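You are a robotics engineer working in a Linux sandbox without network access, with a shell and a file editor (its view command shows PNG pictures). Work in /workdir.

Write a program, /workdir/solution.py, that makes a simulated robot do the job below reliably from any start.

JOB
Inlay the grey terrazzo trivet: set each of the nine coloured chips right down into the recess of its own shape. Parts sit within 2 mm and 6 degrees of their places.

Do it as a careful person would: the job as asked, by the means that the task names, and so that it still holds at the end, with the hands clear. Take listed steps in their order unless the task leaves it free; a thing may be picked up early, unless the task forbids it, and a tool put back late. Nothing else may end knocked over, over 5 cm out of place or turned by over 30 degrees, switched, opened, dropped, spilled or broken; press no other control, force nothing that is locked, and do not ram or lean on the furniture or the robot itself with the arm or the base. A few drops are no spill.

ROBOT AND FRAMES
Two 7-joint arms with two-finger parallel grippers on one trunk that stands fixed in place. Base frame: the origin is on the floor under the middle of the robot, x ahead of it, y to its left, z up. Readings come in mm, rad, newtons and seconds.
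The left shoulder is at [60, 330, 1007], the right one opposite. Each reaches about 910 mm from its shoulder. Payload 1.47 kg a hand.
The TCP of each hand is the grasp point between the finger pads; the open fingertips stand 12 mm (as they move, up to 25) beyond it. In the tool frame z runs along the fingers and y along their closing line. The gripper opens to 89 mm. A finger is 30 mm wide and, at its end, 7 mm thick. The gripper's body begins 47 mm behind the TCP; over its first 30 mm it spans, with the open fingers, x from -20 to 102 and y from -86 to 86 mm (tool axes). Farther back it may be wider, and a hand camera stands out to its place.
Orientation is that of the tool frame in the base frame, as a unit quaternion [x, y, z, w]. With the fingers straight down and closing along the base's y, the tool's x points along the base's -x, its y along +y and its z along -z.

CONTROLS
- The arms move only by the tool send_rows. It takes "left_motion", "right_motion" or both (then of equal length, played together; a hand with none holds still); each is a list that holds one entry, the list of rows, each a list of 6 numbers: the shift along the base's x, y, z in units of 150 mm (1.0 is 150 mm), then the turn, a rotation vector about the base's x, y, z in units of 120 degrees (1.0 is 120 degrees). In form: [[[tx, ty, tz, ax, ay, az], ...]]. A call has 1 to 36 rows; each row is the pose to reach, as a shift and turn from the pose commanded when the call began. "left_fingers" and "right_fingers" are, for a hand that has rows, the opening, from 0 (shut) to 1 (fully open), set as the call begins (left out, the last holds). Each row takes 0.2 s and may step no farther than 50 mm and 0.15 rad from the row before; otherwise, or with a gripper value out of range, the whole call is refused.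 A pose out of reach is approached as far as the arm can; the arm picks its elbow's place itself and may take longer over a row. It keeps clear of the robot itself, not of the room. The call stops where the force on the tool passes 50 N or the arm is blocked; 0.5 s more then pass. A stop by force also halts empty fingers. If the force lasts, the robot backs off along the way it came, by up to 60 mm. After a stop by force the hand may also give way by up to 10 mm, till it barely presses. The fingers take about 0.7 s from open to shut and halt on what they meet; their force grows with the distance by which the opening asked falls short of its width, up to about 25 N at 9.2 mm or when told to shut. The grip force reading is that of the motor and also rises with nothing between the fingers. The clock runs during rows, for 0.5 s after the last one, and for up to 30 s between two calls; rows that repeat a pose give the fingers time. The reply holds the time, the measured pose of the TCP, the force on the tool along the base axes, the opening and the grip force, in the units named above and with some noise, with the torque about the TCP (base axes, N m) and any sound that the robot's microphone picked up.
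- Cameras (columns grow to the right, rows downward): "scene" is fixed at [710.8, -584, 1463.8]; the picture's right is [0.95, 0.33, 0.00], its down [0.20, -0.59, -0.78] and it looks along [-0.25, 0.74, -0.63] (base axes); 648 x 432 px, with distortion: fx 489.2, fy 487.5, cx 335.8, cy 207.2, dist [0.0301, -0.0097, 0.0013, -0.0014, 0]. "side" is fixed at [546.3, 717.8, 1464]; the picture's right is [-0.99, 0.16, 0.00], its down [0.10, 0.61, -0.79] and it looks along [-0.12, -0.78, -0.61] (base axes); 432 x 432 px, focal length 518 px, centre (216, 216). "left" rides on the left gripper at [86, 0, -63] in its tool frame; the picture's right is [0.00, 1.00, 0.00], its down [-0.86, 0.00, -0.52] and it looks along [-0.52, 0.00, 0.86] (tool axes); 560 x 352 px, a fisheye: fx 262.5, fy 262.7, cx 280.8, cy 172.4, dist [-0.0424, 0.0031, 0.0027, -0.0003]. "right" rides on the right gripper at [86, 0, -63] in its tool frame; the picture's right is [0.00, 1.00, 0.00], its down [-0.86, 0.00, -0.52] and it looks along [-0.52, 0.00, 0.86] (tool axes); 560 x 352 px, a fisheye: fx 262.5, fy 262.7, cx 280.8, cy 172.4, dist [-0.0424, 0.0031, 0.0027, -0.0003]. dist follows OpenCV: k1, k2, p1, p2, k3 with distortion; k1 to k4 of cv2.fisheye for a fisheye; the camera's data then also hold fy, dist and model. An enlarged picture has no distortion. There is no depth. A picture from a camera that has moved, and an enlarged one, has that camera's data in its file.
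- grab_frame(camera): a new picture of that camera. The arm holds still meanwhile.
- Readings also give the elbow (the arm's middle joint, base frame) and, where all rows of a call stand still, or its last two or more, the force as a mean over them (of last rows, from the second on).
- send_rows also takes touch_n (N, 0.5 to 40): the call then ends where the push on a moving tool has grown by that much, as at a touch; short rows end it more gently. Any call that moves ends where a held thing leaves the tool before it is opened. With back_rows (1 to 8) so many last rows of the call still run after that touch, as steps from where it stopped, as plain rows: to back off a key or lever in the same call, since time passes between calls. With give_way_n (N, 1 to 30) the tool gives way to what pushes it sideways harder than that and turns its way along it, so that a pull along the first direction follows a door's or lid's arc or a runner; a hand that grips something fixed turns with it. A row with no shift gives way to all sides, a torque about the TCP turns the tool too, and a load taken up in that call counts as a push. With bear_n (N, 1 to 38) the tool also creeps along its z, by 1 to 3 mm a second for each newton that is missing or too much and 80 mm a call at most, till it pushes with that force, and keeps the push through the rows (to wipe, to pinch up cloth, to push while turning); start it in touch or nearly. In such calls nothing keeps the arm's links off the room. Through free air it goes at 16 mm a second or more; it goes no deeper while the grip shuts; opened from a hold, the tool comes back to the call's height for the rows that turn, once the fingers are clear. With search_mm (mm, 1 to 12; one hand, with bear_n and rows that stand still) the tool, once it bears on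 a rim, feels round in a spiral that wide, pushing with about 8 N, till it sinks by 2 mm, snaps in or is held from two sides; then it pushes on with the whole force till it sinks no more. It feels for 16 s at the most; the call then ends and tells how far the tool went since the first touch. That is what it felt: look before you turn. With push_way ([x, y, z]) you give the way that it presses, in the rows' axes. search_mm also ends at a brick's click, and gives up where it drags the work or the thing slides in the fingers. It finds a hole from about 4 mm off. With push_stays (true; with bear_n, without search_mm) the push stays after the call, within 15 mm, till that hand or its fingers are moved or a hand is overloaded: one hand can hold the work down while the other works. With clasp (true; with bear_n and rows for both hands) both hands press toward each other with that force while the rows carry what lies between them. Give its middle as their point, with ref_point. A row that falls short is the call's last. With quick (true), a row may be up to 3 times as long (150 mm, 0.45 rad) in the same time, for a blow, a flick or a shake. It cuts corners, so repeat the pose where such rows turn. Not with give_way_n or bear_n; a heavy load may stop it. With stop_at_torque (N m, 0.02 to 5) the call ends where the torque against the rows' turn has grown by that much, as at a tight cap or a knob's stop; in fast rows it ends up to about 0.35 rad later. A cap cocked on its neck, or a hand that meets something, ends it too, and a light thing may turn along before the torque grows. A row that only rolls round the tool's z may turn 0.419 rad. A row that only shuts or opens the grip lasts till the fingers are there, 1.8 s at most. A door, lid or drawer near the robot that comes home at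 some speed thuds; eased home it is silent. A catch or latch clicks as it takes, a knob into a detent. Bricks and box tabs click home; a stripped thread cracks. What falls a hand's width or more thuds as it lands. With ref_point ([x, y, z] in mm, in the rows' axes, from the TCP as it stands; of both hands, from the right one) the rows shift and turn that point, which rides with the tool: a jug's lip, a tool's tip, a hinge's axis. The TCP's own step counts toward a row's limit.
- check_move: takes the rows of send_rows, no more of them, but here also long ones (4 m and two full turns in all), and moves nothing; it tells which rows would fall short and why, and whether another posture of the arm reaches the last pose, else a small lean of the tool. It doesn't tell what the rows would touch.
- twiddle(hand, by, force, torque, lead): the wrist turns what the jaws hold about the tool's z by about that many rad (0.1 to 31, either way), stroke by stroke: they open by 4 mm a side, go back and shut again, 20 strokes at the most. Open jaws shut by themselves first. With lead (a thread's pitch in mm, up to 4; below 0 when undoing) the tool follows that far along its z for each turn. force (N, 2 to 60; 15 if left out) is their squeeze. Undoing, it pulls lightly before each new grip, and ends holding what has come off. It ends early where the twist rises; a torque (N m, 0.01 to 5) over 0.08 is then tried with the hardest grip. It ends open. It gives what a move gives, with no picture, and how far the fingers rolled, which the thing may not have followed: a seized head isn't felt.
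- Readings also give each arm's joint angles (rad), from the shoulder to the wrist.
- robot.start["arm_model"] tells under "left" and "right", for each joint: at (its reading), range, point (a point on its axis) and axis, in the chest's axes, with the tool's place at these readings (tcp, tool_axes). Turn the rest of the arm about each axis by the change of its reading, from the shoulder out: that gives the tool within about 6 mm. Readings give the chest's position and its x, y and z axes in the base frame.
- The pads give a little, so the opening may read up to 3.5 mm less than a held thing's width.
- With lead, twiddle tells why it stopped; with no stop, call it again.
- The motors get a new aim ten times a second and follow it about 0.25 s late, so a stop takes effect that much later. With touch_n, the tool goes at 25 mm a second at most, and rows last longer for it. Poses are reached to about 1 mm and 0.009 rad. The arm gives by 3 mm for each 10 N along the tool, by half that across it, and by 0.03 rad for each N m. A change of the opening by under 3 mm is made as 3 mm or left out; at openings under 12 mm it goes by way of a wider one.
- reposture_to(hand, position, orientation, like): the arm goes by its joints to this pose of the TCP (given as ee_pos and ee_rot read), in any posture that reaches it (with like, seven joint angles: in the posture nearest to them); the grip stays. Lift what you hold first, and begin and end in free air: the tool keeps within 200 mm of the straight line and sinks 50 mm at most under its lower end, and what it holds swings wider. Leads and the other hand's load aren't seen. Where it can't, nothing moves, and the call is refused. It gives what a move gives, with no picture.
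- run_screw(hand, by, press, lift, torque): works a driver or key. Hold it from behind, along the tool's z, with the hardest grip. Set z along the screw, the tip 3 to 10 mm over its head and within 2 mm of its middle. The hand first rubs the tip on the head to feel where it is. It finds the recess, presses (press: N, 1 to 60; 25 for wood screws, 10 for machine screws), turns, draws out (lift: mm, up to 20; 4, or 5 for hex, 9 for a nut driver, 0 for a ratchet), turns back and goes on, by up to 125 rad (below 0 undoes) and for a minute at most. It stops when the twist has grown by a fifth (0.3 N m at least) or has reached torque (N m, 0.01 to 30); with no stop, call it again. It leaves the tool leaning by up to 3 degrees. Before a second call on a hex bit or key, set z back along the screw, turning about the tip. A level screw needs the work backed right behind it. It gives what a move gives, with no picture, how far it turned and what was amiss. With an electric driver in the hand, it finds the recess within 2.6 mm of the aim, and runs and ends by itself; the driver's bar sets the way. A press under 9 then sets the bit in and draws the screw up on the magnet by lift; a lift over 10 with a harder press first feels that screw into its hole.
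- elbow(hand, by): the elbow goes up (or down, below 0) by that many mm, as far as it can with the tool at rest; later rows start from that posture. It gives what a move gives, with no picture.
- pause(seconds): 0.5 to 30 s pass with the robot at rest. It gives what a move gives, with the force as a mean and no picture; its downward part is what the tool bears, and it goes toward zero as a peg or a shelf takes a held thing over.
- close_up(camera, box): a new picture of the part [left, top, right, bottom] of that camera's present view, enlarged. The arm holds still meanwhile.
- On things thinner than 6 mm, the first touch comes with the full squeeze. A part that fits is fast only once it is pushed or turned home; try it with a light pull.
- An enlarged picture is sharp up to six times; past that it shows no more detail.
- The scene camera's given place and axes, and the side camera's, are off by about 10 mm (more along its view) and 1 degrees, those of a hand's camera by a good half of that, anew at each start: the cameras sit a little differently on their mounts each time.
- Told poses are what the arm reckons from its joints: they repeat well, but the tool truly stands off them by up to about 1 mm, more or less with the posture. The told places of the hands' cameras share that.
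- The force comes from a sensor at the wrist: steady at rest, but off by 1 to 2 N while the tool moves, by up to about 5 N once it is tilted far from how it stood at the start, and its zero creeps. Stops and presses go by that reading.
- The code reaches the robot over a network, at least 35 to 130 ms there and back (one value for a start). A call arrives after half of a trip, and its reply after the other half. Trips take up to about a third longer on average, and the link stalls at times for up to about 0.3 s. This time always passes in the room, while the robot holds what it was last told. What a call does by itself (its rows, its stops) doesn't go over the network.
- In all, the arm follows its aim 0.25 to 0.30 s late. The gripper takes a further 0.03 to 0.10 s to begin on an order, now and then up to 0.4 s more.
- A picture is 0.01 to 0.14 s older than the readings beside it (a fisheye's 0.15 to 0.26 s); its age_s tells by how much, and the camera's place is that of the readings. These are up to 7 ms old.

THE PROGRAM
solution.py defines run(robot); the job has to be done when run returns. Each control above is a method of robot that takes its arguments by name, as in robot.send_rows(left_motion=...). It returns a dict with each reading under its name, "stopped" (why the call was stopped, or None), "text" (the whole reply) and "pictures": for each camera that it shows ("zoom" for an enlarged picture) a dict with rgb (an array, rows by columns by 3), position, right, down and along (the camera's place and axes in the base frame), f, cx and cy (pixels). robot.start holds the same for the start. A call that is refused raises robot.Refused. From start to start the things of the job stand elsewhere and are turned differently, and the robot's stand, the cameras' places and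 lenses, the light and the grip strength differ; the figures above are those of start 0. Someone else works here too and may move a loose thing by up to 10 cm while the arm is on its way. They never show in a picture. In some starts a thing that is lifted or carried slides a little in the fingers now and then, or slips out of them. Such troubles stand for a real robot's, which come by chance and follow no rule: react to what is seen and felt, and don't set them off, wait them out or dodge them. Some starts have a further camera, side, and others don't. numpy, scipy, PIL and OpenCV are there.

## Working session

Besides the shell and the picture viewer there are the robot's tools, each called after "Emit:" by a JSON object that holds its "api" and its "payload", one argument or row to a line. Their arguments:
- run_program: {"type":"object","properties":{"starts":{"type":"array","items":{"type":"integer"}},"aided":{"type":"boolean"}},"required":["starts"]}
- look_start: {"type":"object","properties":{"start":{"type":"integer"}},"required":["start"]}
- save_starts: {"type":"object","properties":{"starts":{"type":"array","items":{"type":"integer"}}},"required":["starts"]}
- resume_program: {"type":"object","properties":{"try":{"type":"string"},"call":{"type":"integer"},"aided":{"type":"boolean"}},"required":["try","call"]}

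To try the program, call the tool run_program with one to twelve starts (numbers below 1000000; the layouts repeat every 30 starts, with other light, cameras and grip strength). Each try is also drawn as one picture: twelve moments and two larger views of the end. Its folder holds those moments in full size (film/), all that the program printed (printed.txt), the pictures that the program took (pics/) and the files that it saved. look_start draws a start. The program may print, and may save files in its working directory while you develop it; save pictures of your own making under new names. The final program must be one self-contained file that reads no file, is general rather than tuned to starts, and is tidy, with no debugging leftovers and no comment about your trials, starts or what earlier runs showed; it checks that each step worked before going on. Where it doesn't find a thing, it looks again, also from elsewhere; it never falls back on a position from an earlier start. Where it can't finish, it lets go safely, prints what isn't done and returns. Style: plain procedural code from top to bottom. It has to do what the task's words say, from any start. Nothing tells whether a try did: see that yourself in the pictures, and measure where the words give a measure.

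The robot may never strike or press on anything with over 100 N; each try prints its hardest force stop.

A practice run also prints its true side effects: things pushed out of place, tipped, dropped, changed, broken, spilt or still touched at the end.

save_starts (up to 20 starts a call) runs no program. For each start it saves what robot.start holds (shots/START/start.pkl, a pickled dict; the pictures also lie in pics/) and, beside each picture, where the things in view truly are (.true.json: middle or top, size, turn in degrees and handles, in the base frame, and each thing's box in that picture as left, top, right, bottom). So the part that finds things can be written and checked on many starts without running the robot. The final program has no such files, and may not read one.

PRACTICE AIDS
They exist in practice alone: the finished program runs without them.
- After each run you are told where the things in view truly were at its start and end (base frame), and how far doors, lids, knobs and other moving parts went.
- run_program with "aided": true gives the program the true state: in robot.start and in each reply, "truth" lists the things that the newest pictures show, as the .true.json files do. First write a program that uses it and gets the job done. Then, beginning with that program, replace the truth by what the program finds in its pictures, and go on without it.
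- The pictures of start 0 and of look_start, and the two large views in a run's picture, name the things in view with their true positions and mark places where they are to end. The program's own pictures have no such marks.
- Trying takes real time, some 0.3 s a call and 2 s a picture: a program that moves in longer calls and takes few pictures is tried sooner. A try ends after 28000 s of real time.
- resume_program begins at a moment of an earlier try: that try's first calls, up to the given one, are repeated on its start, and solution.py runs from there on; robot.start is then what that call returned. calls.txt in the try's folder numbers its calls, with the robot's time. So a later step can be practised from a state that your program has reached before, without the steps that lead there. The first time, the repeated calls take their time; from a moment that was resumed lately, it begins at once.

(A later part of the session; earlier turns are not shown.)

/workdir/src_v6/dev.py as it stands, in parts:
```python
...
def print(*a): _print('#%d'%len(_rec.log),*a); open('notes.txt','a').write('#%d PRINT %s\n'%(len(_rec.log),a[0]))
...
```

Emit:
{"api": "run_program", "payload": {
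  "starts": [151,156,160,161,164,167]
}}

```text
start 151: the program ran to its end; ended at 693 s after 370 calls; force stops 0; side effects: none; picture: runs/023_start151/film.png
truly, at the start (base frame, mm): grey terrazzo trivet middle [662.0, 54.0, 857.0], turned -88.0 degrees; red chip middle [597.0, -96.0, 858.0], turned 1.0 degrees; yellow chip middle [720.0, 268.0, 858.0], turned -169.0 degrees; teal chip middle [611.0, 325.0, 858.0], turned 66.0 degrees; purple chip middle [648.0, -185.0, 858.0], turned -146.0 degrees; orange chip middle [749.0, -195.0, 858.0], turned 4.0 degrees; green chip middle [621.0, 227.0, 858.0], turned 37.0 degrees; blue chip middle [573.0, -161.0, 858.0], turned 180.0 degrees; pink chip middle [686.0, 333.0, 858.0], turned 50.0 degrees; black chip middle [693.0, -110.0, 858.0], turned 5.0 degrees
truly, at the end (base frame, mm): grey terrazzo trivet middle [662.0, 54.0, 857.0], turned -88.0 degrees; red chip middle [723.0, 122.0, 866.0], turned -68.0 degrees; yellow chip middle [726.0, 58.0, 866.0], turned 26.0 degrees; teal chip middle [725.0, -5.0, 866.0], turned 52.0 degrees; purple chip middle [660.0, 114.0, 866.0], turned -23.0 degrees; orange chip middle [662.0, 53.0, 866.0], turned -104.0 degrees; green chip middle [664.0, -7.0, 866.0], turned -38.0 degrees; blue chip middle [602.0, 114.0, 866.0], turned 72.0 degrees; pink chip middle [603.0, 57.0, 866.0], turned 112.0 degrees; black chip middle [601.0, -9.0, 866.0], turned 11.0 degrees
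truly, parts that move: spray bottle trigger turns from 0 (shut) to 20 (open) degrees: -0 at the start, -0 to -0 on the way, -0 at the end
Looking again: the red chip slipped out of the fingers.
Looking again: the red chip slipped out of the fingers.
All nine chips are set in.

start 156: the program ran to its end; ended at 517 s after 288 calls; force stops 0; side effects: none; picture: runs/023_start156/film.png
truly, at the start (base frame, mm): grey terrazzo trivet middle [645.0, 88.0, 857.0], turned -95.0 degrees; red chip middle [558.0, -77.0, 858.0], turned 170.0 degrees; yellow chip middle [717.0, 231.0, 858.0], turned -5.0 degrees; teal chip middle [617.0, 387.0, 858.0], turned 75.0 degrees; purple chip middle [687.0, -146.0, 858.0], turned -92.0 degrees; orange chip middle [745.0, -66.0, 858.0], turned -70.0 degrees; green chip middle [600.0, 286.0, 858.0], turned 12.0 degrees; blue chip middle [617.0, -161.0, 858.0], turned 19.0 degrees; pink chip middle [702.0, 387.0, 858.0], turned -43.0 degrees; black chip middle [668.0, -75.0, 858.0], turned 8.0 degrees
truly, at the end (base frame, mm): grey terrazzo trivet middle [645.0, 88.0, 857.0], turned -95.0 degrees; red chip middle [714.0, 149.0, 866.0], turned -75.0 degrees; yellow chip middle [709.0, 86.0, 866.0], turned 21.0 degrees; teal chip middle [701.0, 23.0, 866.0], turned 46.0 degrees; purple chip middle [649.0, 148.0, 866.0], turned -29.0 degrees; orange chip middle [645.0, 87.0, 866.0], turned -110.0 degrees; green chip middle [641.0, 27.0, 866.0], turned -44.0 degrees; blue chip middle [591.0, 154.0, 866.0], turned 65.0 degrees; pink chip middle [587.0, 98.0, 866.0], turned 105.0 degrees; black chip middle [579.0, 32.0, 866.0], turned 6.0 degrees
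truly, parts that move: spray bottle trigger turns from 0 (shut) to 20 (open) degrees: -0 at the start, -0 to -0 on the way, -0 at the end
Looking again: the black chip slipped out of the fingers.
Looking again: the pink chip slipped out of the fingers.
All nine chips are set in.

start 160: the program ran to its end; ended at 390 s after 215 calls; force stops 0; side effects: none; picture: runs/023_start160/film.png
truly, at the start (base frame, mm): grey terrazzo trivet middle [618.0, 66.0, 857.0], turned -90.0 degrees; red chip middle [515.0, -91.0, 858.0], turned 94.0 degrees; yellow chip middle [587.0, 208.0, 858.0], turned 30.0 degrees; teal chip middle [647.0, 221.0, 858.0], turned -81.0 degrees; purple chip middle [680.0, -195.0, 858.0], turned 175.0 degrees; orange chip middle [719.0, -127.0, 858.0], turned -82.0 degrees; green chip middle [506.0, 221.0, 858.0], turned -79.0 degrees; blue chip middle [548.0, -215.0, 858.0], turned -156.0 degrees; pink chip middle [641.0, 295.0, 858.0], turned 84.0 degrees; black chip middle [596.0, -97.0, 858.0], turned -173.0 degrees
truly, at the end (base frame, mm): grey terrazzo trivet middle [618.0, 66.0, 857.0], turned -90.0 degrees; red chip middle [682.0, 133.0, 866.0], turned -69.0 degrees; yellow chip middle [683.0, 69.0, 866.0], turned 25.0 degrees; teal chip middle [680.0, 6.0, 866.0], turned -129.0 degrees; purple chip middle [618.0, 126.0, 866.0], turned -25.0 degrees; orange chip middle [619.0, 64.0, 866.0], turned -105.0 degrees; green chip middle [619.0, 5.0, 866.0], turned -40.0 degrees; blue chip middle [559.0, 128.0, 866.0], turned 70.0 degrees; pink chip middle [560.0, 71.0, 866.0], turned 110.0 degrees; black chip middle [556.0, 5.0, 866.0], turned 10.0 degrees
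All nine chips are set in.

start 161: the program ran to its end; ended at 443 s after 240 calls; force stops 0; side effects: none; picture: runs/023_start161/film.png
truly, at the start (base frame, mm): grey terrazzo trivet middle [655.0, -54.0, 857.0], turned -92.0 degrees; red chip middle [604.0, -202.0, 858.0], turned -29.0 degrees; yellow chip middle [667.0, 113.0, 858.0], turned -114.0 degrees; teal chip middle [621.0, 223.0, 858.0], turned -152.0 degrees; purple chip middle [660.0, -292.0, 858.0], turned 91.0 degrees; orange chip middle [753.0, -201.0, 858.0], turned 1.0 degrees; green chip middle [564.0, 138.0, 858.0], turned 132.0 degrees; blue chip middle [581.0, -264.0, 858.0], turned 26.0 degrees; pink chip middle [745.0, 175.0, 858.0], turned 101.0 degrees; black chip middle [786.0, -85.0, 858.0], turned 97.0 degrees
truly, at the end (base frame, mm): grey terrazzo trivet middle [655.0, -54.0, 857.0], turned -92.0 degrees; red chip middle [721.0, 9.0, 866.0], turned -72.0 degrees; yellow chip middle [719.0, -54.0, 866.0], turned 23.0 degrees; teal chip middle [713.0, -116.0, 866.0], turned -132.0 degrees; purple chip middle [657.0, 6.0, 866.0], turned -27.0 degrees; orange chip middle [654.0, -56.0, 866.0], turned -107.0 degrees; green chip middle [653.0, -115.0, 866.0], turned -42.0 degrees; blue chip middle [598.0, 9.0, 866.0], turned 68.0 degrees; pink chip middle [596.0, -47.0, 866.0], turned 108.0 degrees; black chip middle [591.0, -112.0, 866.0], turned 7.0 degrees
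truly, parts that move: spray bottle trigger turns from 0 (shut) to 20 (open) degrees: -0 at the start, -0 to -0 on the way, -0 at the end
Looking again: the orange chip slipped out of the fingers.
All nine chips are set in.

start 164: the program ran to its end; ended at 430 s after 233 calls; force stops 0; side effects: none; picture: runs/023_start164/film.png
truly, at the start (base frame, mm): grey terrazzo trivet middle [649.0, -42.0, 857.0], turned -92.0 degrees; red chip middle [556.0, -183.0, 858.0], turned 98.0 degrees; yellow chip middle [723.0, 146.0, 858.0], turned -94.0 degrees; teal chip middle [598.0, 199.0, 858.0], turned 37.0 degrees; purple chip middle [664.0, -303.0, 858.0], turned 9.0 degrees; orange chip middle [750.0, -236.0, 858.0], turned -80.0 degrees; green chip middle [594.0, 129.0, 858.0], turned -134.0 degrees; blue chip middle [560.0, -271.0, 858.0], turned 122.0 degrees; pink chip middle [668.0, 231.0, 858.0], turned 9.0 degrees; black chip middle [643.0, -201.0, 858.0], turned 172.0 degrees
truly, at the end (base frame, mm): grey terrazzo trivet middle [649.0, -42.0, 857.0], turned -92.0 degrees; red chip middle [715.0, 21.0, 866.0], turned -72.0 degrees; yellow chip middle [713.0, -43.0, 866.0], turned 24.0 degrees; teal chip middle [708.0, -106.0, 866.0], turned 48.0 degrees; purple chip middle [651.0, 18.0, 866.0], turned -27.0 degrees; orange chip middle [650.0, -44.0, 866.0], turned -106.0 degrees; green chip middle [648.0, -103.0, 866.0], turned -42.0 degrees; blue chip middle [592.0, 21.0, 866.0], turned 68.0 degrees; pink chip middle [591.0, -37.0, 866.0], turned 108.0 degrees; black chip middle [585.0, -100.0, 866.0], turned 8.0 degrees
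truly, parts that move: spray bottle trigger turns from 0 (shut) to 20 (open) degrees: -0 at the start, -0 to -0 on the way, -0 at the end
All nine chips are set in.

start 167: the program ran to its end; ended at 445 s after 245 calls; force stops 0; side effects: none; picture: runs/023_start167/film.png
truly, at the start (base frame, mm): grey terrazzo trivet middle [690.0, -37.0, 857.0], turned -87.0 degrees; red chip middle [616.0, -200.0, 858.0], turned -121.0 degrees; yellow chip middle [726.0, 110.0, 858.0], turned 80.0 degrees; teal chip middle [625.0, 218.0, 858.0], turned -93.0 degrees; purple chip middle [729.0, -300.0, 858.0], turned 2.0 degrees; orange chip middle [804.0, -179.0, 858.0], turned 142.0 degrees; green chip middle [650.0, 124.0, 858.0], turned 11.0 degrees; blue chip middle [615.0, -261.0, 858.0], turned 0.0 degrees; pink chip middle [731.0, 212.0, 858.0], turned -174.0 degrees; black chip middle [730.0, -214.0, 858.0], turned 81.0 degrees
truly, at the end (base frame, mm): grey terrazzo trivet middle [691.0, -37.0, 857.0], turned -87.0 degrees; red chip middle [751.0, 32.0, 866.0], turned -67.0 degrees; yellow chip middle [755.0, -31.0, 866.0], turned 28.0 degrees; teal chip middle [755.0, -94.0, 866.0], turned -126.0 degrees; purple chip middle [688.0, 23.0, 866.0], turned -22.0 degrees; orange chip middle [691.0, -38.0, 866.0], turned -102.0 degrees; green chip middle [694.0, -98.0, 866.0], turned -37.0 degrees; blue chip middle [629.0, 21.0, 866.0], turned 73.0 degrees; pink chip middle [632.0, -35.0, 866.0], turned 113.0 degrees; black chip middle [631.0, -100.0, 866.0], turned 13.0 degrees
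truly, parts that move: spray bottle trigger turns from 0 (shut) to 20 (open) degrees: -0 at the start, -0 to -0 on the way, -0 at the end
Looking again: the pink chip is not where it was.
All nine chips are set in.
```

Emit:
{"api": "run_program", "payload": {
  "starts": [20,21,22,23,24,25,26,27,28,29]
}}

```text
start 20: the program ran to its end; ended at 370 s after 206 calls; force stops 0; side effects: none; picture: runs/024_start20/film.png
truly, at the start (base frame, mm): grey terrazzo trivet middle [614.0, 61.0, 857.0], turned -92.0 degrees; red chip middle [553.0, -98.0, 858.0], turned 20.0 degrees; yellow chip middle [688.0, 229.0, 858.0], turned -63.0 degrees; teal chip middle [521.0, 289.0, 858.0], turned 153.0 degrees; purple chip middle [695.0, -201.0, 858.0], turned -50.0 degrees; orange chip middle [678.0, -116.0, 858.0], turned -53.0 degrees; green chip middle [532.0, 219.0, 858.0], turned 49.0 degrees; blue chip middle [618.0, -182.0, 858.0], turned 29.0 degrees; pink chip middle [610.0, 316.0, 858.0], turned -109.0 degrees; black chip middle [622.0, -104.0, 858.0], turned 85.0 degrees
truly, at the end (base frame, mm): grey terrazzo trivet middle [615.0, 61.0, 857.0], turned -92.0 degrees; red chip middle [680.0, 125.0, 866.0], turned -72.0 degrees; yellow chip middle [678.0, 61.0, 866.0], turned 23.0 degrees; teal chip middle [674.0, -2.0, 866.0], turned -132.0 degrees; purple chip middle [616.0, 121.0, 866.0], turned -27.0 degrees; orange chip middle [615.0, 59.0, 866.0], turned -107.0 degrees; green chip middle [613.0, -1.0, 866.0], turned -42.0 degrees; blue chip middle [558.0, 124.0, 866.0], turned 68.0 degrees; pink chip middle [556.0, 67.0, 866.0], turned 108.0 degrees; black chip middle [551.0, 2.0, 866.0], turned 8.0 degrees
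truly, parts that move: spray bottle trigger turns from 0 (shut) to 20 (open) degrees: -0 at the start, -0 to -0 on the way, -0 at the end
All nine chips are set in.

start 21: the program ran to its end; ended at 608 s after 320 calls; force stops 0; side effects: none; picture: runs/024_start21/film.png
truly, at the start (base frame, mm): grey terrazzo trivet middle [591.0, 91.0, 857.0], turned -93.0 degrees; red chip middle [528.0, -47.0, 858.0], turned 2.0 degrees; yellow chip middle [648.0, 262.0, 858.0], turned -75.0 degrees; teal chip middle [538.0, 388.0, 858.0], turned 79.0 degrees; purple chip middle [623.0, -138.0, 858.0], turned 9.0 degrees; orange chip middle [733.0, 46.0, 858.0], turned -113.0 degrees; green chip middle [559.0, 283.0, 858.0], turned -120.0 degrees; blue chip middle [530.0, -138.0, 858.0], turned 55.0 degrees; pink chip middle [619.0, 370.0, 858.0], turned 36.0 degrees; black chip middle [746.0, -35.0, 858.0], turned 89.0 degrees
truly, at the end (base frame, mm): grey terrazzo trivet middle [591.0, 91.0, 857.0], turned -93.0 degrees; red chip middle [658.0, 154.0, 866.0], turned -72.0 degrees; yellow chip middle [655.0, 90.0, 866.0], turned 23.0 degrees; teal chip middle [649.0, 27.0, 866.0], turned 48.0 degrees; purple chip middle [594.0, 151.0, 866.0], turned -28.0 degrees; orange chip middle [591.0, 90.0, 866.0], turned -107.0 degrees; green chip middle [589.0, 30.0, 866.0], turned -43.0 degrees; blue chip middle [535.0, 155.0, 866.0], turned 67.0 degrees; pink chip middle [532.0, 98.0, 866.0], turned 107.0 degrees; black chip middle [526.0, 33.0, 866.0], turned 8.0 degrees
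truly, parts that move: spray bottle trigger turns from 0 (shut) to 20 (open) degrees: -0 at the start, -0 to -0 on the way, -0 at the end
Looking again: the fingers met something beside the black chip.
Looking again: the black chip slipped out of the fingers.
All nine chips are set in.

start 22: the program ran to its end; ended at 377 s after 206 calls; force stops 0; side effects: none; picture: runs/024_start22/film.png
truly, at the start (base frame, mm): grey terrazzo trivet middle [660.0, 0.0, 857.0], turned -90.0 degrees; red chip middle [587.0, -150.0, 858.0], turned 88.0 degrees; yellow chip middle [668.0, 135.0, 858.0], turned -99.0 degrees; teal chip middle [648.0, 288.0, 858.0], turned 16.0 degrees; purple chip middle [671.0, -243.0, 858.0], turned 63.0 degrees; orange chip middle [767.0, -192.0, 858.0], turned -102.0 degrees; green chip middle [596.0, 144.0, 858.0], turned 157.0 degrees; blue chip middle [594.0, -217.0, 858.0], turned -40.0 degrees; pink chip middle [640.0, 218.0, 858.0], turned -60.0 degrees; black chip middle [697.0, -138.0, 858.0], turned -79.0 degrees
truly, at the end (base frame, mm): grey terrazzo trivet middle [660.0, 0.0, 857.0], turned -90.0 degrees; red chip middle [724.0, 66.0, 866.0], turned -70.0 degrees; yellow chip middle [724.0, 2.0, 866.0], turned 25.0 degrees; teal chip middle [721.0, -61.0, 866.0], turned 51.0 degrees; purple chip middle [660.0, 60.0, 866.0], turned -25.0 degrees; orange chip middle [660.0, -2.0, 866.0], turned -105.0 degrees; green chip middle [661.0, -62.0, 866.0], turned -40.0 degrees; blue chip middle [601.0, 61.0, 866.0], turned 70.0 degrees; pink chip middle [601.0, 5.0, 866.0], turned 110.0 degrees; black chip middle [598.0, -60.0, 866.0], turned 10.0 degrees
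All nine chips are set in.

start 23: the program ran to its end; ended at 380 s after 210 calls; force stops 0; side effects: none; picture: runs/024_start23/film.png
truly, at the start (base frame, mm): grey terrazzo trivet middle [663.0, 13.0, 857.0], turned -92.0 degrees; red chip middle [566.0, -153.0, 858.0], turned 3.0 degrees; yellow chip middle [665.0, 173.0, 858.0], turned 159.0 degrees; teal chip middle [589.0, 271.0, 858.0], turned -46.0 degrees; purple chip middle [692.0, -133.0, 858.0], turned 4.0 degrees; orange chip middle [637.0, -129.0, 858.0], turned -87.0 degrees; green chip middle [571.0, 170.0, 858.0], turned -69.0 degrees; blue chip middle [611.0, -246.0, 858.0], turned -107.0 degrees; pink chip middle [707.0, 284.0, 858.0], turned -36.0 degrees; black chip middle [683.0, -229.0, 858.0], turned -14.0 degrees
truly, at the end (base frame, mm): grey terrazzo trivet middle [663.0, 13.0, 857.0], turned -92.0 degrees; red chip middle [728.0, 77.0, 866.0], turned -72.0 degrees; yellow chip middle [727.0, 14.0, 866.0], turned 24.0 degrees; teal chip middle [722.0, -49.0, 866.0], turned -131.0 degrees; purple chip middle [664.0, 74.0, 866.0], turned -27.0 degrees; orange chip middle [663.0, 12.0, 866.0], turned -106.0 degrees; green chip middle [662.0, -48.0, 866.0], turned -41.0 degrees; blue chip middle [606.0, 76.0, 866.0], turned 68.0 degrees; pink chip middle [604.0, 19.0, 866.0], turned 108.0 degrees; black chip middle [599.0, -46.0, 866.0], turned 8.0 degrees
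All nine chips are set in.

start 24: the program ran to its end; ended at 376 s after 205 calls; force stops 0; side effects: none; picture: runs/024_start24/film.png
truly, at the start (base frame, mm): grey terrazzo trivet middle [555.0, 97.0, 857.0], turned -91.0 degrees; red chip middle [500.0, -55.0, 858.0], turned -6.0 degrees; yellow chip middle [562.0, 242.0, 858.0], turned -165.0 degrees; teal chip middle [472.0, 368.0, 858.0], turned -124.0 degrees; purple chip middle [639.0, -160.0, 858.0], turned 15.0 degrees; orange chip middle [691.0, -24.0, 858.0], turned -93.0 degrees; green chip middle [475.0, 267.0, 858.0], turned 159.0 degrees; blue chip middle [532.0, -158.0, 858.0], turned -50.0 degrees; pink chip middle [634.0, 290.0, 858.0], turned -163.0 degrees; black chip middle [585.0, -91.0, 858.0], turned -17.0 degrees
truly, at the end (base frame, mm): grey terrazzo trivet middle [555.0, 97.0, 857.0], turned -91.0 degrees; red chip middle [619.0, 162.0, 866.0], turned -70.0 degrees; yellow chip middle [618.0, 98.0, 866.0], turned 25.0 degrees; teal chip middle [615.0, 35.0, 866.0], turned -130.0 degrees; purple chip middle [555.0, 157.0, 866.0], turned -25.0 degrees; orange chip middle [555.0, 94.0, 866.0], turned -105.0 degrees; green chip middle [554.0, 35.0, 866.0], turned -40.0 degrees; blue chip middle [496.0, 158.0, 866.0], turned 69.0 degrees; pink chip middle [496.0, 102.0, 866.0], turned 110.0 degrees; black chip middle [492.0, 36.0, 866.0], turned 10.0 degrees; yellow coaster middle [740.0, 350.0, 855.0], turned -90.0 degrees
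truly, parts that move: spray bottle trigger turns from 0 (shut) to 20 (open) degrees: -0 at the start, -0 to -0 on the way, -0 at the end
All nine chips are set in.

start 25: the program ran to its end; ended at 660 s after 351 calls; force stops 0; side effects: none; picture: runs/024_start25/film.png
truly, at the start (base frame, mm): grey terrazzo trivet middle [610.0, 0.0, 857.0], turned -90.0 degrees; red chip middle [580.0, -161.0, 858.0], turned 0.0 degrees; yellow chip middle [606.0, 159.0, 858.0], turned -82.0 degrees; teal chip middle [502.0, 257.0, 858.0], turned -153.0 degrees; purple chip middle [616.0, -220.0, 858.0], turned -136.0 degrees; orange chip middle [711.0, -166.0, 858.0], turned -110.0 degrees; green chip middle [518.0, 145.0, 858.0], turned -26.0 degrees; blue chip middle [541.0, -240.0, 858.0], turned -18.0 degrees; pink chip middle [653.0, 234.0, 858.0], turned -175.0 degrees; black chip middle [643.0, -150.0, 858.0], turned 174.0 degrees
truly, at the end (base frame, mm): grey terrazzo trivet middle [610.0, 0.0, 857.0], turned -90.0 degrees; red chip middle [674.0, 65.0, 866.0], turned -70.0 degrees; yellow chip middle [674.0, 3.0, 866.0], turned 26.0 degrees; teal chip middle [671.0, -60.0, 866.0], turned -129.0 degrees; purple chip middle [609.0, 60.0, 866.0], turned -24.0 degrees; orange chip middle [610.0, -1.0, 866.0], turned -104.0 degrees; green chip middle [611.0, -61.0, 866.0], turned -39.0 degrees; blue chip middle [551.0, 62.0, 866.0], turned 70.0 degrees; pink chip middle [552.0, 4.0, 866.0], turned 110.0 degrees; black chip middle [548.0, -61.0, 866.0], turned 11.0 degrees
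truly, parts that move: spray bottle trigger turns from 0 (shut) to 20 (open) degrees: -0 at the start, -0 to -0 on the way, -0 at the end
Looking again: the black chip slipped out of the fingers.
Looking again: the orange chip is not where it was.
Looking again: the black chip slipped out of the fingers.
Looking again: the black chip slipped out of the fingers.
All nine chips are set in.

start 26: the program ran to its end; ended at 478 s after 261 calls; force stops 0; side effects: none; picture: runs/024_start26/film.png
truly, at the start (base frame, mm): grey terrazzo trivet middle [662.0, 104.0, 857.0], turned -91.0 degrees; red chip middle [642.0, -129.0, 858.0], turned -118.0 degrees; yellow chip middle [721.0, 246.0, 858.0], turned -96.0 degrees; teal chip middle [652.0, 362.0, 858.0], turned 73.0 degrees; purple chip middle [709.0, -153.0, 858.0], turned 155.0 degrees; orange chip middle [746.0, -75.0, 858.0], turned 85.0 degrees; green chip middle [569.0, 254.0, 858.0], turned -13.0 degrees; blue chip middle [557.0, -129.0, 858.0], turned -98.0 degrees; pink chip middle [658.0, 282.0, 858.0], turned -8.0 degrees; black chip middle [671.0, -53.0, 858.0], turned 125.0 degrees
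truly, at the end (base frame, mm): grey terrazzo trivet middle [662.0, 104.0, 857.0], turned -91.0 degrees; red chip middle [727.0, 169.0, 866.0], turned -71.0 degrees; yellow chip middle [726.0, 105.0, 866.0], turned 24.0 degrees; teal chip middle [723.0, 42.0, 866.0], turned 49.0 degrees; purple chip middle [664.0, 164.0, 866.0], turned -26.0 degrees; orange chip middle [663.0, 102.0, 866.0], turned -106.0 degrees; green chip middle [662.0, 43.0, 866.0], turned -41.0 degrees; blue chip middle [605.0, 166.0, 866.0], turned 69.0 degrees; pink chip middle [604.0, 110.0, 866.0], turned 109.0 degrees; black chip middle [599.0, 44.0, 866.0], turned 8.0 degrees
truly, parts that move: spray bottle trigger turns from 0 (shut) to 20 (open) degrees: -0 at the start, -0 to -0 on the way, -0 at the end
Looking again: the pink chip slipped out of the fingers.
All nine chips are set in.

start 27: the program ran to its end; ended at 457 s after 251 calls; force stops 0; side effects: none; picture: runs/024_start27/film.png
truly, at the start (base frame, mm): grey terrazzo trivet middle [660.0, 50.0, 857.0], turned -90.0 degrees; red chip middle [570.0, -110.0, 858.0], turned 164.0 degrees; yellow chip middle [647.0, 214.0, 858.0], turned -179.0 degrees; teal chip middle [659.0, 330.0, 858.0], turned 127.0 degrees; purple chip middle [719.0, -175.0, 858.0], turned -46.0 degrees; orange chip middle [759.0, -113.0, 858.0], turned -175.0 degrees; green chip middle [558.0, 224.0, 858.0], turned -40.0 degrees; blue chip middle [660.0, -182.0, 858.0], turned -93.0 degrees; pink chip middle [723.0, 223.0, 858.0], turned -48.0 degrees; black chip middle [625.0, -119.0, 858.0], turned 91.0 degrees
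truly, at the end (base frame, mm): grey terrazzo trivet middle [660.0, 50.0, 857.0], turned -90.0 degrees; red chip middle [723.0, 116.0, 866.0], turned -70.0 degrees; yellow chip middle [724.0, 52.0, 866.0], turned 25.0 degrees; teal chip middle [721.0, -11.0, 866.0], turned 50.0 degrees; purple chip middle [660.0, 110.0, 866.0], turned -25.0 degrees; orange chip middle [660.0, 48.0, 866.0], turned -105.0 degrees; green chip middle [660.0, -12.0, 866.0], turned -40.0 degrees; blue chip middle [601.0, 111.0, 866.0], turned 70.0 degrees; pink chip middle [602.0, 54.0, 866.0], turned 110.0 degrees; black chip middle [598.0, -10.0, 866.0], turned 10.0 degrees
Looking again: the red chip slipped out of the fingers.
All nine chips are set in.

start 28: the program ran to its end; ended at 360 s after 203 calls; force stops 0; side effects: none; picture: runs/024_start28/film.png
truly, at the start (base frame, mm): grey terrazzo trivet middle [586.0, -57.0, 857.0], turned -90.0 degrees; red chip middle [519.0, -216.0, 858.0], turned 89.0 degrees; yellow chip middle [672.0, 96.0, 858.0], turned -60.0 degrees; teal chip middle [508.0, 198.0, 858.0], turned -30.0 degrees; purple chip middle [636.0, -296.0, 858.0], turned 161.0 degrees; orange chip middle [713.0, -232.0, 858.0], turned -76.0 degrees; green chip middle [527.0, 108.0, 858.0], turned 143.0 degrees; blue chip middle [548.0, -282.0, 858.0], turned 8.0 degrees; pink chip middle [580.0, 210.0, 858.0], turned 122.0 degrees; black chip middle [583.0, -207.0, 858.0], turned 89.0 degrees
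truly, at the end (base frame, mm): grey terrazzo trivet middle [586.0, -57.0, 857.0], turned -90.0 degrees; red chip middle [649.0, 9.0, 866.0], turned -70.0 degrees; yellow chip middle [650.0, -55.0, 866.0], turned 25.0 degrees; teal chip middle [647.0, -117.0, 866.0], turned -130.0 degrees; purple chip middle [585.0, 2.0, 866.0], turned -24.0 degrees; orange chip middle [586.0, -59.0, 866.0], turned -104.0 degrees; green chip middle [587.0, -118.0, 866.0], turned -39.0 degrees; blue chip middle [526.0, 4.0, 866.0], turned 70.0 degrees; pink chip middle [526.0, -53.0, 866.0], turned 110.0 degrees; black chip middle [524.0, -118.0, 866.0], turned 10.0 degrees
All nine chips are set in.

start 29: the program ran to its end; ended at 367 s after 204 calls; force stops 0; side effects: none; picture: runs/024_start29/film.png
truly, at the start (base frame, mm): grey terrazzo trivet middle [610.0, 50.0, 857.0], turned -90.0 degrees; red chip middle [551.0, -108.0, 858.0], turned 171.0 degrees; yellow chip middle [628.0, 193.0, 858.0], turned -60.0 degrees; teal chip middle [558.0, 198.0, 858.0], turned -10.0 degrees; purple chip middle [658.0, -201.0, 858.0], turned -145.0 degrees; orange chip middle [683.0, -86.0, 858.0], turned -74.0 degrees; green chip middle [563.0, 278.0, 858.0], turned 98.0 degrees; blue chip middle [550.0, -191.0, 858.0], turned 158.0 degrees; pink chip middle [624.0, 336.0, 858.0], turned 72.0 degrees; black chip middle [621.0, -101.0, 858.0], turned 96.0 degrees
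truly, at the end (base frame, mm): grey terrazzo trivet middle [610.0, 50.0, 857.0], turned -90.0 degrees; red chip middle [674.0, 116.0, 866.0], turned -70.0 degrees; yellow chip middle [674.0, 52.0, 866.0], turned 25.0 degrees; teal chip middle [672.0, -11.0, 866.0], turned -130.0 degrees; purple chip middle [609.0, 110.0, 866.0], turned -23.0 degrees; orange chip middle [611.0, 48.0, 866.0], turned -104.0 degrees; green chip middle [611.0, -11.0, 866.0], turned -40.0 degrees; blue chip middle [551.0, 112.0, 866.0], turned 70.0 degrees; pink chip middle [551.0, 54.0, 866.0], turned 110.0 degrees; black chip middle [548.0, -10.0, 866.0], turned 10.0 degrees
truly, parts that move: spray bottle trigger turns from 0 (shut) to 20 (open) degrees: -0 at the start, -0 to -0 on the way, -0 at the end
All nine chips are set in.
```

```bash
cd /workdir && ls runs/024_start21 runs/024_start21/film && cat runs/024_start21/printed.txt && ls runs/024_start21/pics | head -80 && sed -n 55,110p runs/024_start21/calls.txt | cut -c1-220
```

```text
runs/024_start21:
calls.txt
film
film.png
pics
printed.txt
solution.py

runs/024_start21/film:
00_0s.png
01_28s.png
02_62s.png
03_84s.png
04_108s.png
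05_136s.png
06_193s.png
07_242s.png
08_300s.png
09_376s.png
10_523s.png
11_608s.png
Looking again: the fingers met something beside the black chip.
Looking again: the black chip slipped out of the fingers.
All nine chips are set in.
000_left.json
000_left.png
000_right.json
000_right.png
000_scene.json
000_scene.png
000_side.json
000_side.png
010_zoom.json
010_zoom.png
014_zoom.json
014_zoom.png
017_zoom.json
017_zoom.png
019_zoom.json
019_zoom.png
022_zoom.json
022_zoom.png
024_zoom.json
024_zoom.png
027_zoom.json
027_zoom.png
029_zoom.json
029_zoom.png
037_zoom.json
037_zoom.png
040_zoom.json
040_zoom.png
042_zoom.json
042_zoom.png
045_zoom.json
045_zoom.png
047_zoom.json
047_zoom.png
050_zoom.json
050_zoom.png
052_zoom.json
052_zoom.png
054_zoom.json
054_zoom.png
056_zoom.json
056_zoom.png
062_zoom.json
062_zoom.png
066_zoom.json
066_zoom.png
085_zoom.json
085_zoom.png
087_zoom.json
087_zoom.png
092_zoom.json
092_zoom.png
095_zoom.json
095_zoom.png
105_zoom.json
105_zoom.png
107_zoom.json
107_zoom.png
112_zoom.json
112_zoom.png
118_zoom.json
118_zoom.png
126_zoom.json
126_zoom.png
130_zoom.json
130_zoom.png
135_zoom.json
135_zoom.png
138_zoom.json
138_zoom.png
146_zoom.json
146_zoom.png
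149_zoom.json
149_zoom.png
154_zoom.json
154_zoom.png
157_zoom.json
157_zoom.png
165_zoom.json
165_zoom.png
55 112.7 s send_rows
56 114.2 s send_rows
57 117.0 s send_rows
58 118.2 s send_rows
59 119.5 s send_rows
60 121.3 s send_rows
61 124.4 s send_rows
62 125.8 s send_rows
63 127.8 s send_rows
64 128.0 s close_up
65 131.5 s send_rows
66 131.6 s close_up
67 133.7 s send_rows
68 135.9 s send_rows
69 137.8 s send_rows
70 137.9 s close_up
71 139.6 s send_rows
72 142.4 s send_rows
73 142.5 s close_up
74 143.8 s send_rows
75 145.3 s send_rows
76 146.9 s send_rows
77 148.6 s send_rows
78 151.8 s send_rows
79 154.3 s send_rows
80 155.7 s send_rows
81 155.9 s close_up
82 158.2 s send_rows
83 158.4 s close_up
84 160.4 s send_rows
85 162.7 s send_rows
86 164.7 s send_rows
87 165.0 s close_up
88 166.7 s send_rows
89 171.1 s send_rows
90 175.3 s send_rows
91 176.9 s send_rows
92 177.1 s close_up
93 178.4 s send_rows
94 180.0 s send_rows
95 181.7 s send_rows
96 184.9 s send_rows
97 187.2 s send_rows
98 188.8 s send_rows
99 188.9 s close_up
100 193.2 s send_rows
101 197.7 s send_rows
102 197.8 s close_up
103 199.9 s send_rows
104 202.1 s send_rows
105 204.0 s send_rows
106 204.1 s close_up
107 205.8 s send_rows
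108 209.4 s send_rows
109 209.6 s close_up
110 210.9 s send_rows
```

View /workdir/runs/024_start21/film.png

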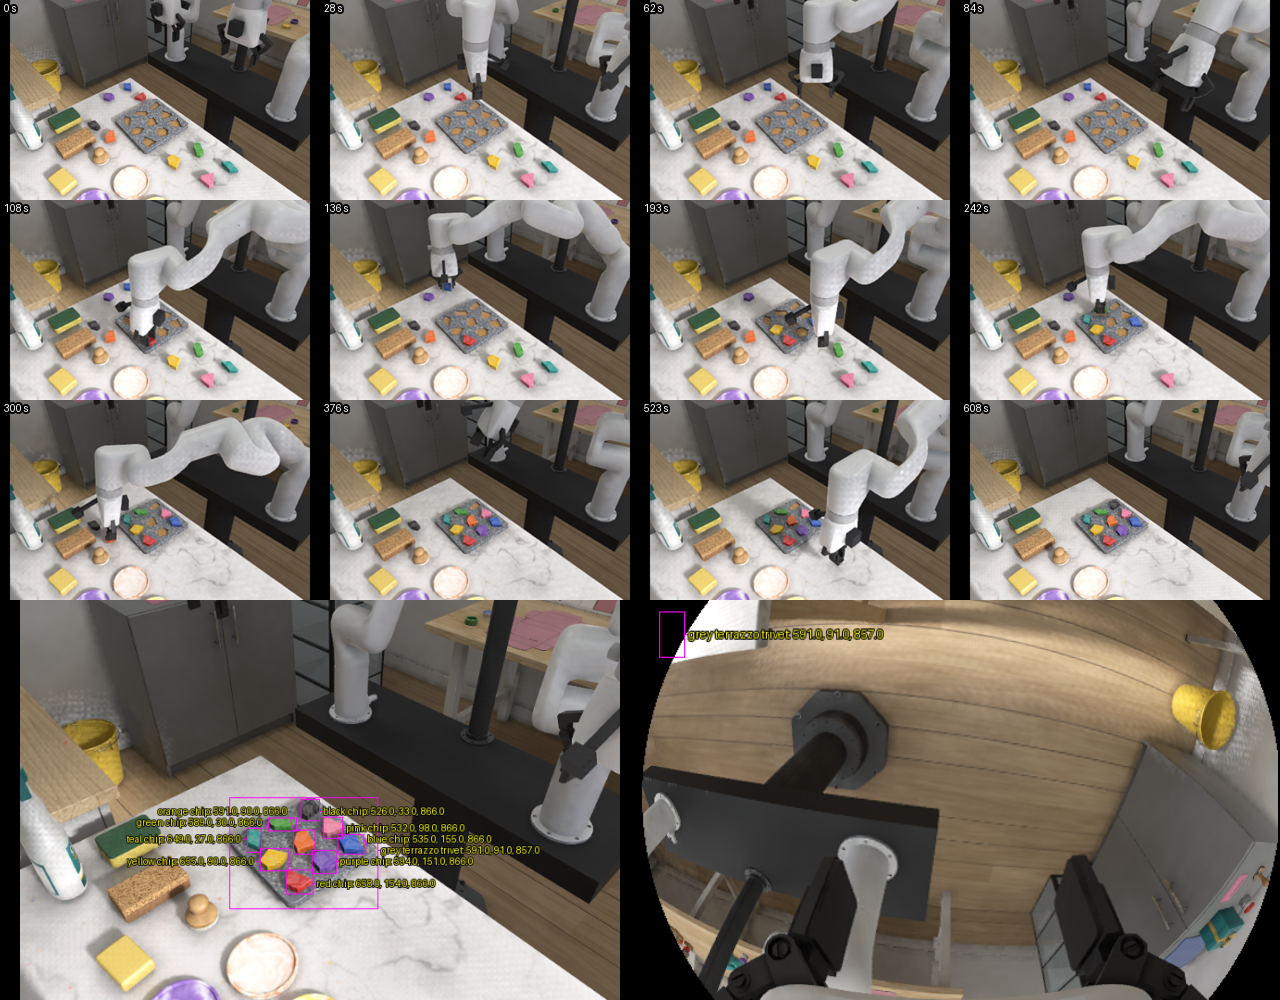

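View /workdir/runs/024_start25/film.png

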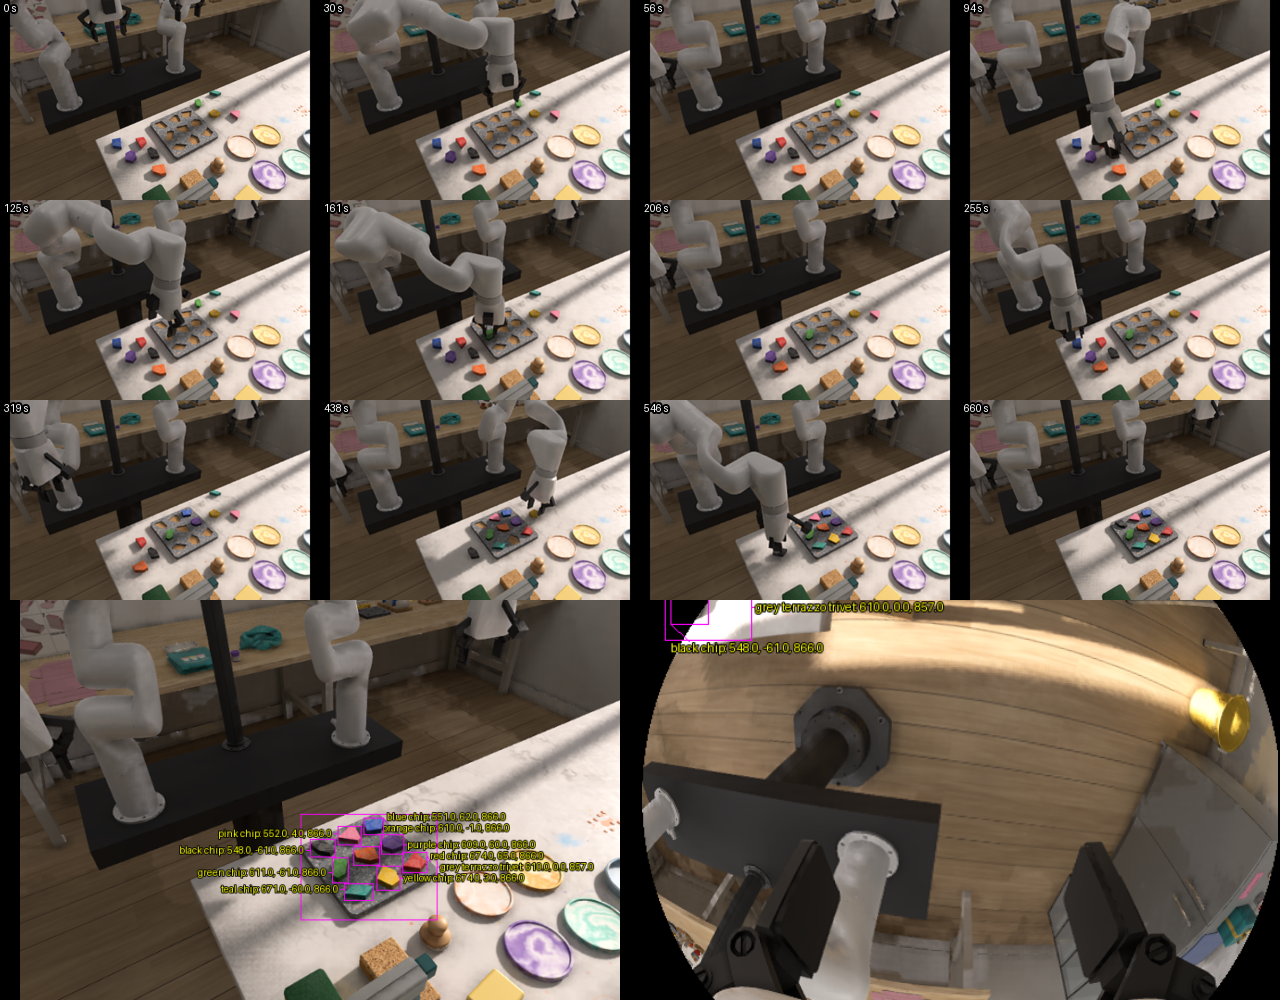

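```bash
cd /workdir && python3 - <<'E'
import numpy as np
P={"red": (63.2, 66.1, -70), "yellow": (63.7, 2.6, 25), "teal": (61.0, -60.7, 50),"purple": (-0.5, 60.3, -25), "orange": (-0.1, -1.6, -105), "green": (0.3, -61.0, -40),"blue": (-59.2, 61.3, 70), "pink": (-59.0, 4.6, 110), "black": (-62.4, -60.5, 10)}
D={20:[(615,61,-92),(680,125,-72),(678,61,23),(674,-2,-132),(616,121,-27),(615,59,-107),(613,-1,-42),(558,124,68),(556,67,108),(551,2,8)],
21:[(591,91,-93),(658,154,-72),(655,90,23),(649,27,48),(594,151,-28),(591,90,-107),(589,30,-43),(535,155,67),(532,98,107),(526,33,8)],
22:[(660,0,-90),(724,66,-70),(724,2,25),(721,-61,51),(660,60,-25),(660,-2,-105),(661,-62,-40),(601,61,70),(601,5,110),(598,-60,10)],
23:[(663,13,-92),(728,77,-72),(727,14,24),(722,-49,-131),(664,74,-27),(663,12,-106),(662,-48,-41),(606,76,68),(604,19,108),(599,-46,8)],
24:[(555,97,-91),(619,162,-70),(618,98,25),(615,35,-130),(555,157,-25),(555,94,-105),(554,35,-40),(496,158,69),(496,102,110),(492,36,10)],
25:[(610,0,-90),(674,65,-70),(674,3,26),(671,-60,-129),(609,60,-24),(610,-1,-104),(611,-61,-39),(551,62,70),(552,4,110),(548,-61,11)],
26:[(662,104,-91),(727,169,-71),(726,105,24),(723,42,49),(664,164,-26),(663,102,-106),(662,43,-41),(605,166,69),(604,110,109),(599,44,8)],
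27:[(660,50,-90),(723,116,-70),(724,52,25),(721,-11,50),(660,110,-25),(660,48,-105),(660,-12,-40),(601,111,70),(602,54,110),(598,-10,10)],
28:[(586,-57,-90),(649,9,-70),(650,-55,25),(647,-117,-130),(585,2,-24),(586,-59,-104),(587,-118,-39),(526,4,70),(526,-53,110),(524,-118,10)],
29:[(610,50,-90),(674,116,-70),(674,52,25),(672,-11,-130),(609,110,-23),(611,48,-104),(611,-11,-40),(551,112,70),(551,54,110),(548,-10,10)]}
for s,d in D.items():
    t=d[0]; a=np.radians(t[2]+90); R=np.array([[np.cos(a),-np.sin(a)],[np.sin(a),np.cos(a)]]); e=[];f=[]
    for (n,p),c in zip(P.items(),d[1:]):
        e.append(np.linalg.norm(R@p[:2]+t[:2]-c[:2])); m=180 if n=='teal' else 360
        f.append(abs((c[2]-t[2]-90-p[2]+m/2)%m-m/2))
    print(s,'worst mm %.1f deg %.0f'%(max(e),max(f)))
E
sed -n 158,235p runs/024_start21/calls.txt | tr '\n' ';'; ls runs/024_start21/pics | grep png | tr '\n' ' '
```

```text
20 worst mm 1.0 deg 0
21 worst mm 1.0 deg 1
22 worst mm 1.2 deg 1
23 worst mm 0.9 deg 1
24 worst mm 1.7 deg 1
25 worst mm 1.4 deg 1
26 worst mm 1.5 deg 1
27 worst mm 1.2 deg 0
28 worst mm 1.4 deg 1
29 worst mm 1.2 deg 2
158 295.3 s close_up;159 298.2 s send_rows;160 298.3 s close_up;161 300.4 s send_rows;162 302.6 s send_rows;163 304.5 s send_rows;164 304.6 s close_up;165 306.3 s send_rows;166 308.8 s send_rows;167 308.9 s close_up;168 310.4 s send_rows;169 312.0 s send_rows;170 313.7 s send_rows;171 316.9 s send_rows;172 318.7 s send_rows;173 320.4 s send_rows;174 320.5 s close_up;175 323.2 s send_rows;176 323.4 s close_up;177 325.4 s send_rows;178 327.7 s send_rows;179 329.7 s send_rows;180 329.9 s close_up;181 331.5 s send_rows;182 334.8 s send_rows;183 334.9 s close_up;184 336.4 s send_rows;185 338.0 s send_rows;186 339.7 s send_rows;187 342.9 s send_rows;188 344.8 s send_rows;189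 346.4 s send_rows;190 346.5 s close_up;191 348.9 s send_rows;192 352.0 s send_rows;193 357.0 s send_rows;194 357.1 s close_up;195 359.3 s send_rows;196 361.2 s send_rows;197 362.7 s send_rows;198 364.9 s send_rows;199 366.6 s send_rows;200 368.6 s send_rows;201 372.3 s send_rows;202 375.9 s send_rows;203 376.0 s close_up;204 378.5 s send_rows;205 378.6 s close_up;206 381.3 s send_rows;207 381.4 s close_up;208 383.9 s send_rows;209 384.1 s close_up;210 387.2 s send_rows;211 390.8 s send_rows;212 390.9 s close_up;213 394.8 s send_rows;214 395.0 s close_up;215 398.6 s send_rows;216 398.8 s close_up;217 402.4 s send_rows;218 402.6 s close_up;219 407.8 s send_rows;220 407.9 s close_up;221 410.1 s send_rows;222 412.3 s send_rows;223 414.2 s send_rows;224 414.3 s close_up;225 415.7 s send_rows;226 417.6 s send_rows;227 418.8 s send_rows;228 420.8 s send_rows;229 424.5 s send_rows;230 425.7 s reposture_to;231 429.3 s send_rows;232 429.5 s close_up;233 432.0 s send_rows;234 432.1 s close_up;235 434.8 s send_rows;000_left.png 000_right.png 000_scene.png 000_side.png 010_zoom.png 014_zoom.png 017_zoom.png 019_zoom.png 022_zoom.png 024_zoom.png 027_zoom.png 029_zoom.png 037_zoom.png 040_zoom.png 042_zoom.png 045_zoom.png 047_zoom.png 050_zoom.png 052_zoom.png 054_zoom.png 056_zoom.png 062_zoom.png 066_zoom.png 085_zoom.png 087_zoom.png 092_zoom.png 095_zoom.png 105_zoom.png 107_zoom.png 112_zoom.png 118_zoom.png 126_zoom.png 130_zoom.png 135_zoom.png 138_zoom.png 146_zoom.png 149_zoom.png 154_zoom.png 157_zoom.png 165_zoom.png 168_zoom.png 172_zoom.png 175_zoom.png 193_zoom.png 195_zoom.png 200_zoom.png 203_zoom.png 211_zoom.png 213_zoom.png 217_zoom.png 221_zoom.png 228_zoom.png 233_zoom.png 243_zoom.png 245_zoom.png 247_zoom.png 249_zoom.png 252_zoom.png 254_zoom.png 257_zoom.png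 259_zoom.png 261_zoom.png 265_zoom.png 274_zoom.png 276_zoom.png 278_zoom.png 280_zoom.png 284_zoom.png 286_zoom.png 288_zoom.png 290_zoom.png 295_zoom.png 299_zoom.png 309_zoom.png 312_zoom.png 314_zoom.png 316_zoom.png 320_zoom.png 334_zoom.png 336_zoom.png 338_zoom.png 341_zoom.png 345_zoom.png 350_zoom.png 358_zoom.png 364_zoom.png 366_zoom.png 
```

```bash
cd /workdir && python3 - <<'E'
import cv2,numpy as np
ims=[]
for n in (228,233,243,245,247,249,252,254,257,259,261,265):
    im=cv2.imread(f'runs/024_start21/pics/{n:03d}_zoom.png'); s=400/max(im.shape[:2]); im=cv2.resize(im,None,fx=s,fy=s,interpolation=cv2.INTER_AREA)
    o=np.zeros((400,400,3),np.uint8); o[:im.shape[0],:im.shape[1]]=im; cv2.putText(o,str(n),(5,20),0,.7,(0,0,255),2); ims.append(o)
cv2.imwrite('v/s21.png',np.vstack([np.hstack(ims[i:i+4]) for i in (0,4,8)]))
E
```

```text
(no output)
```

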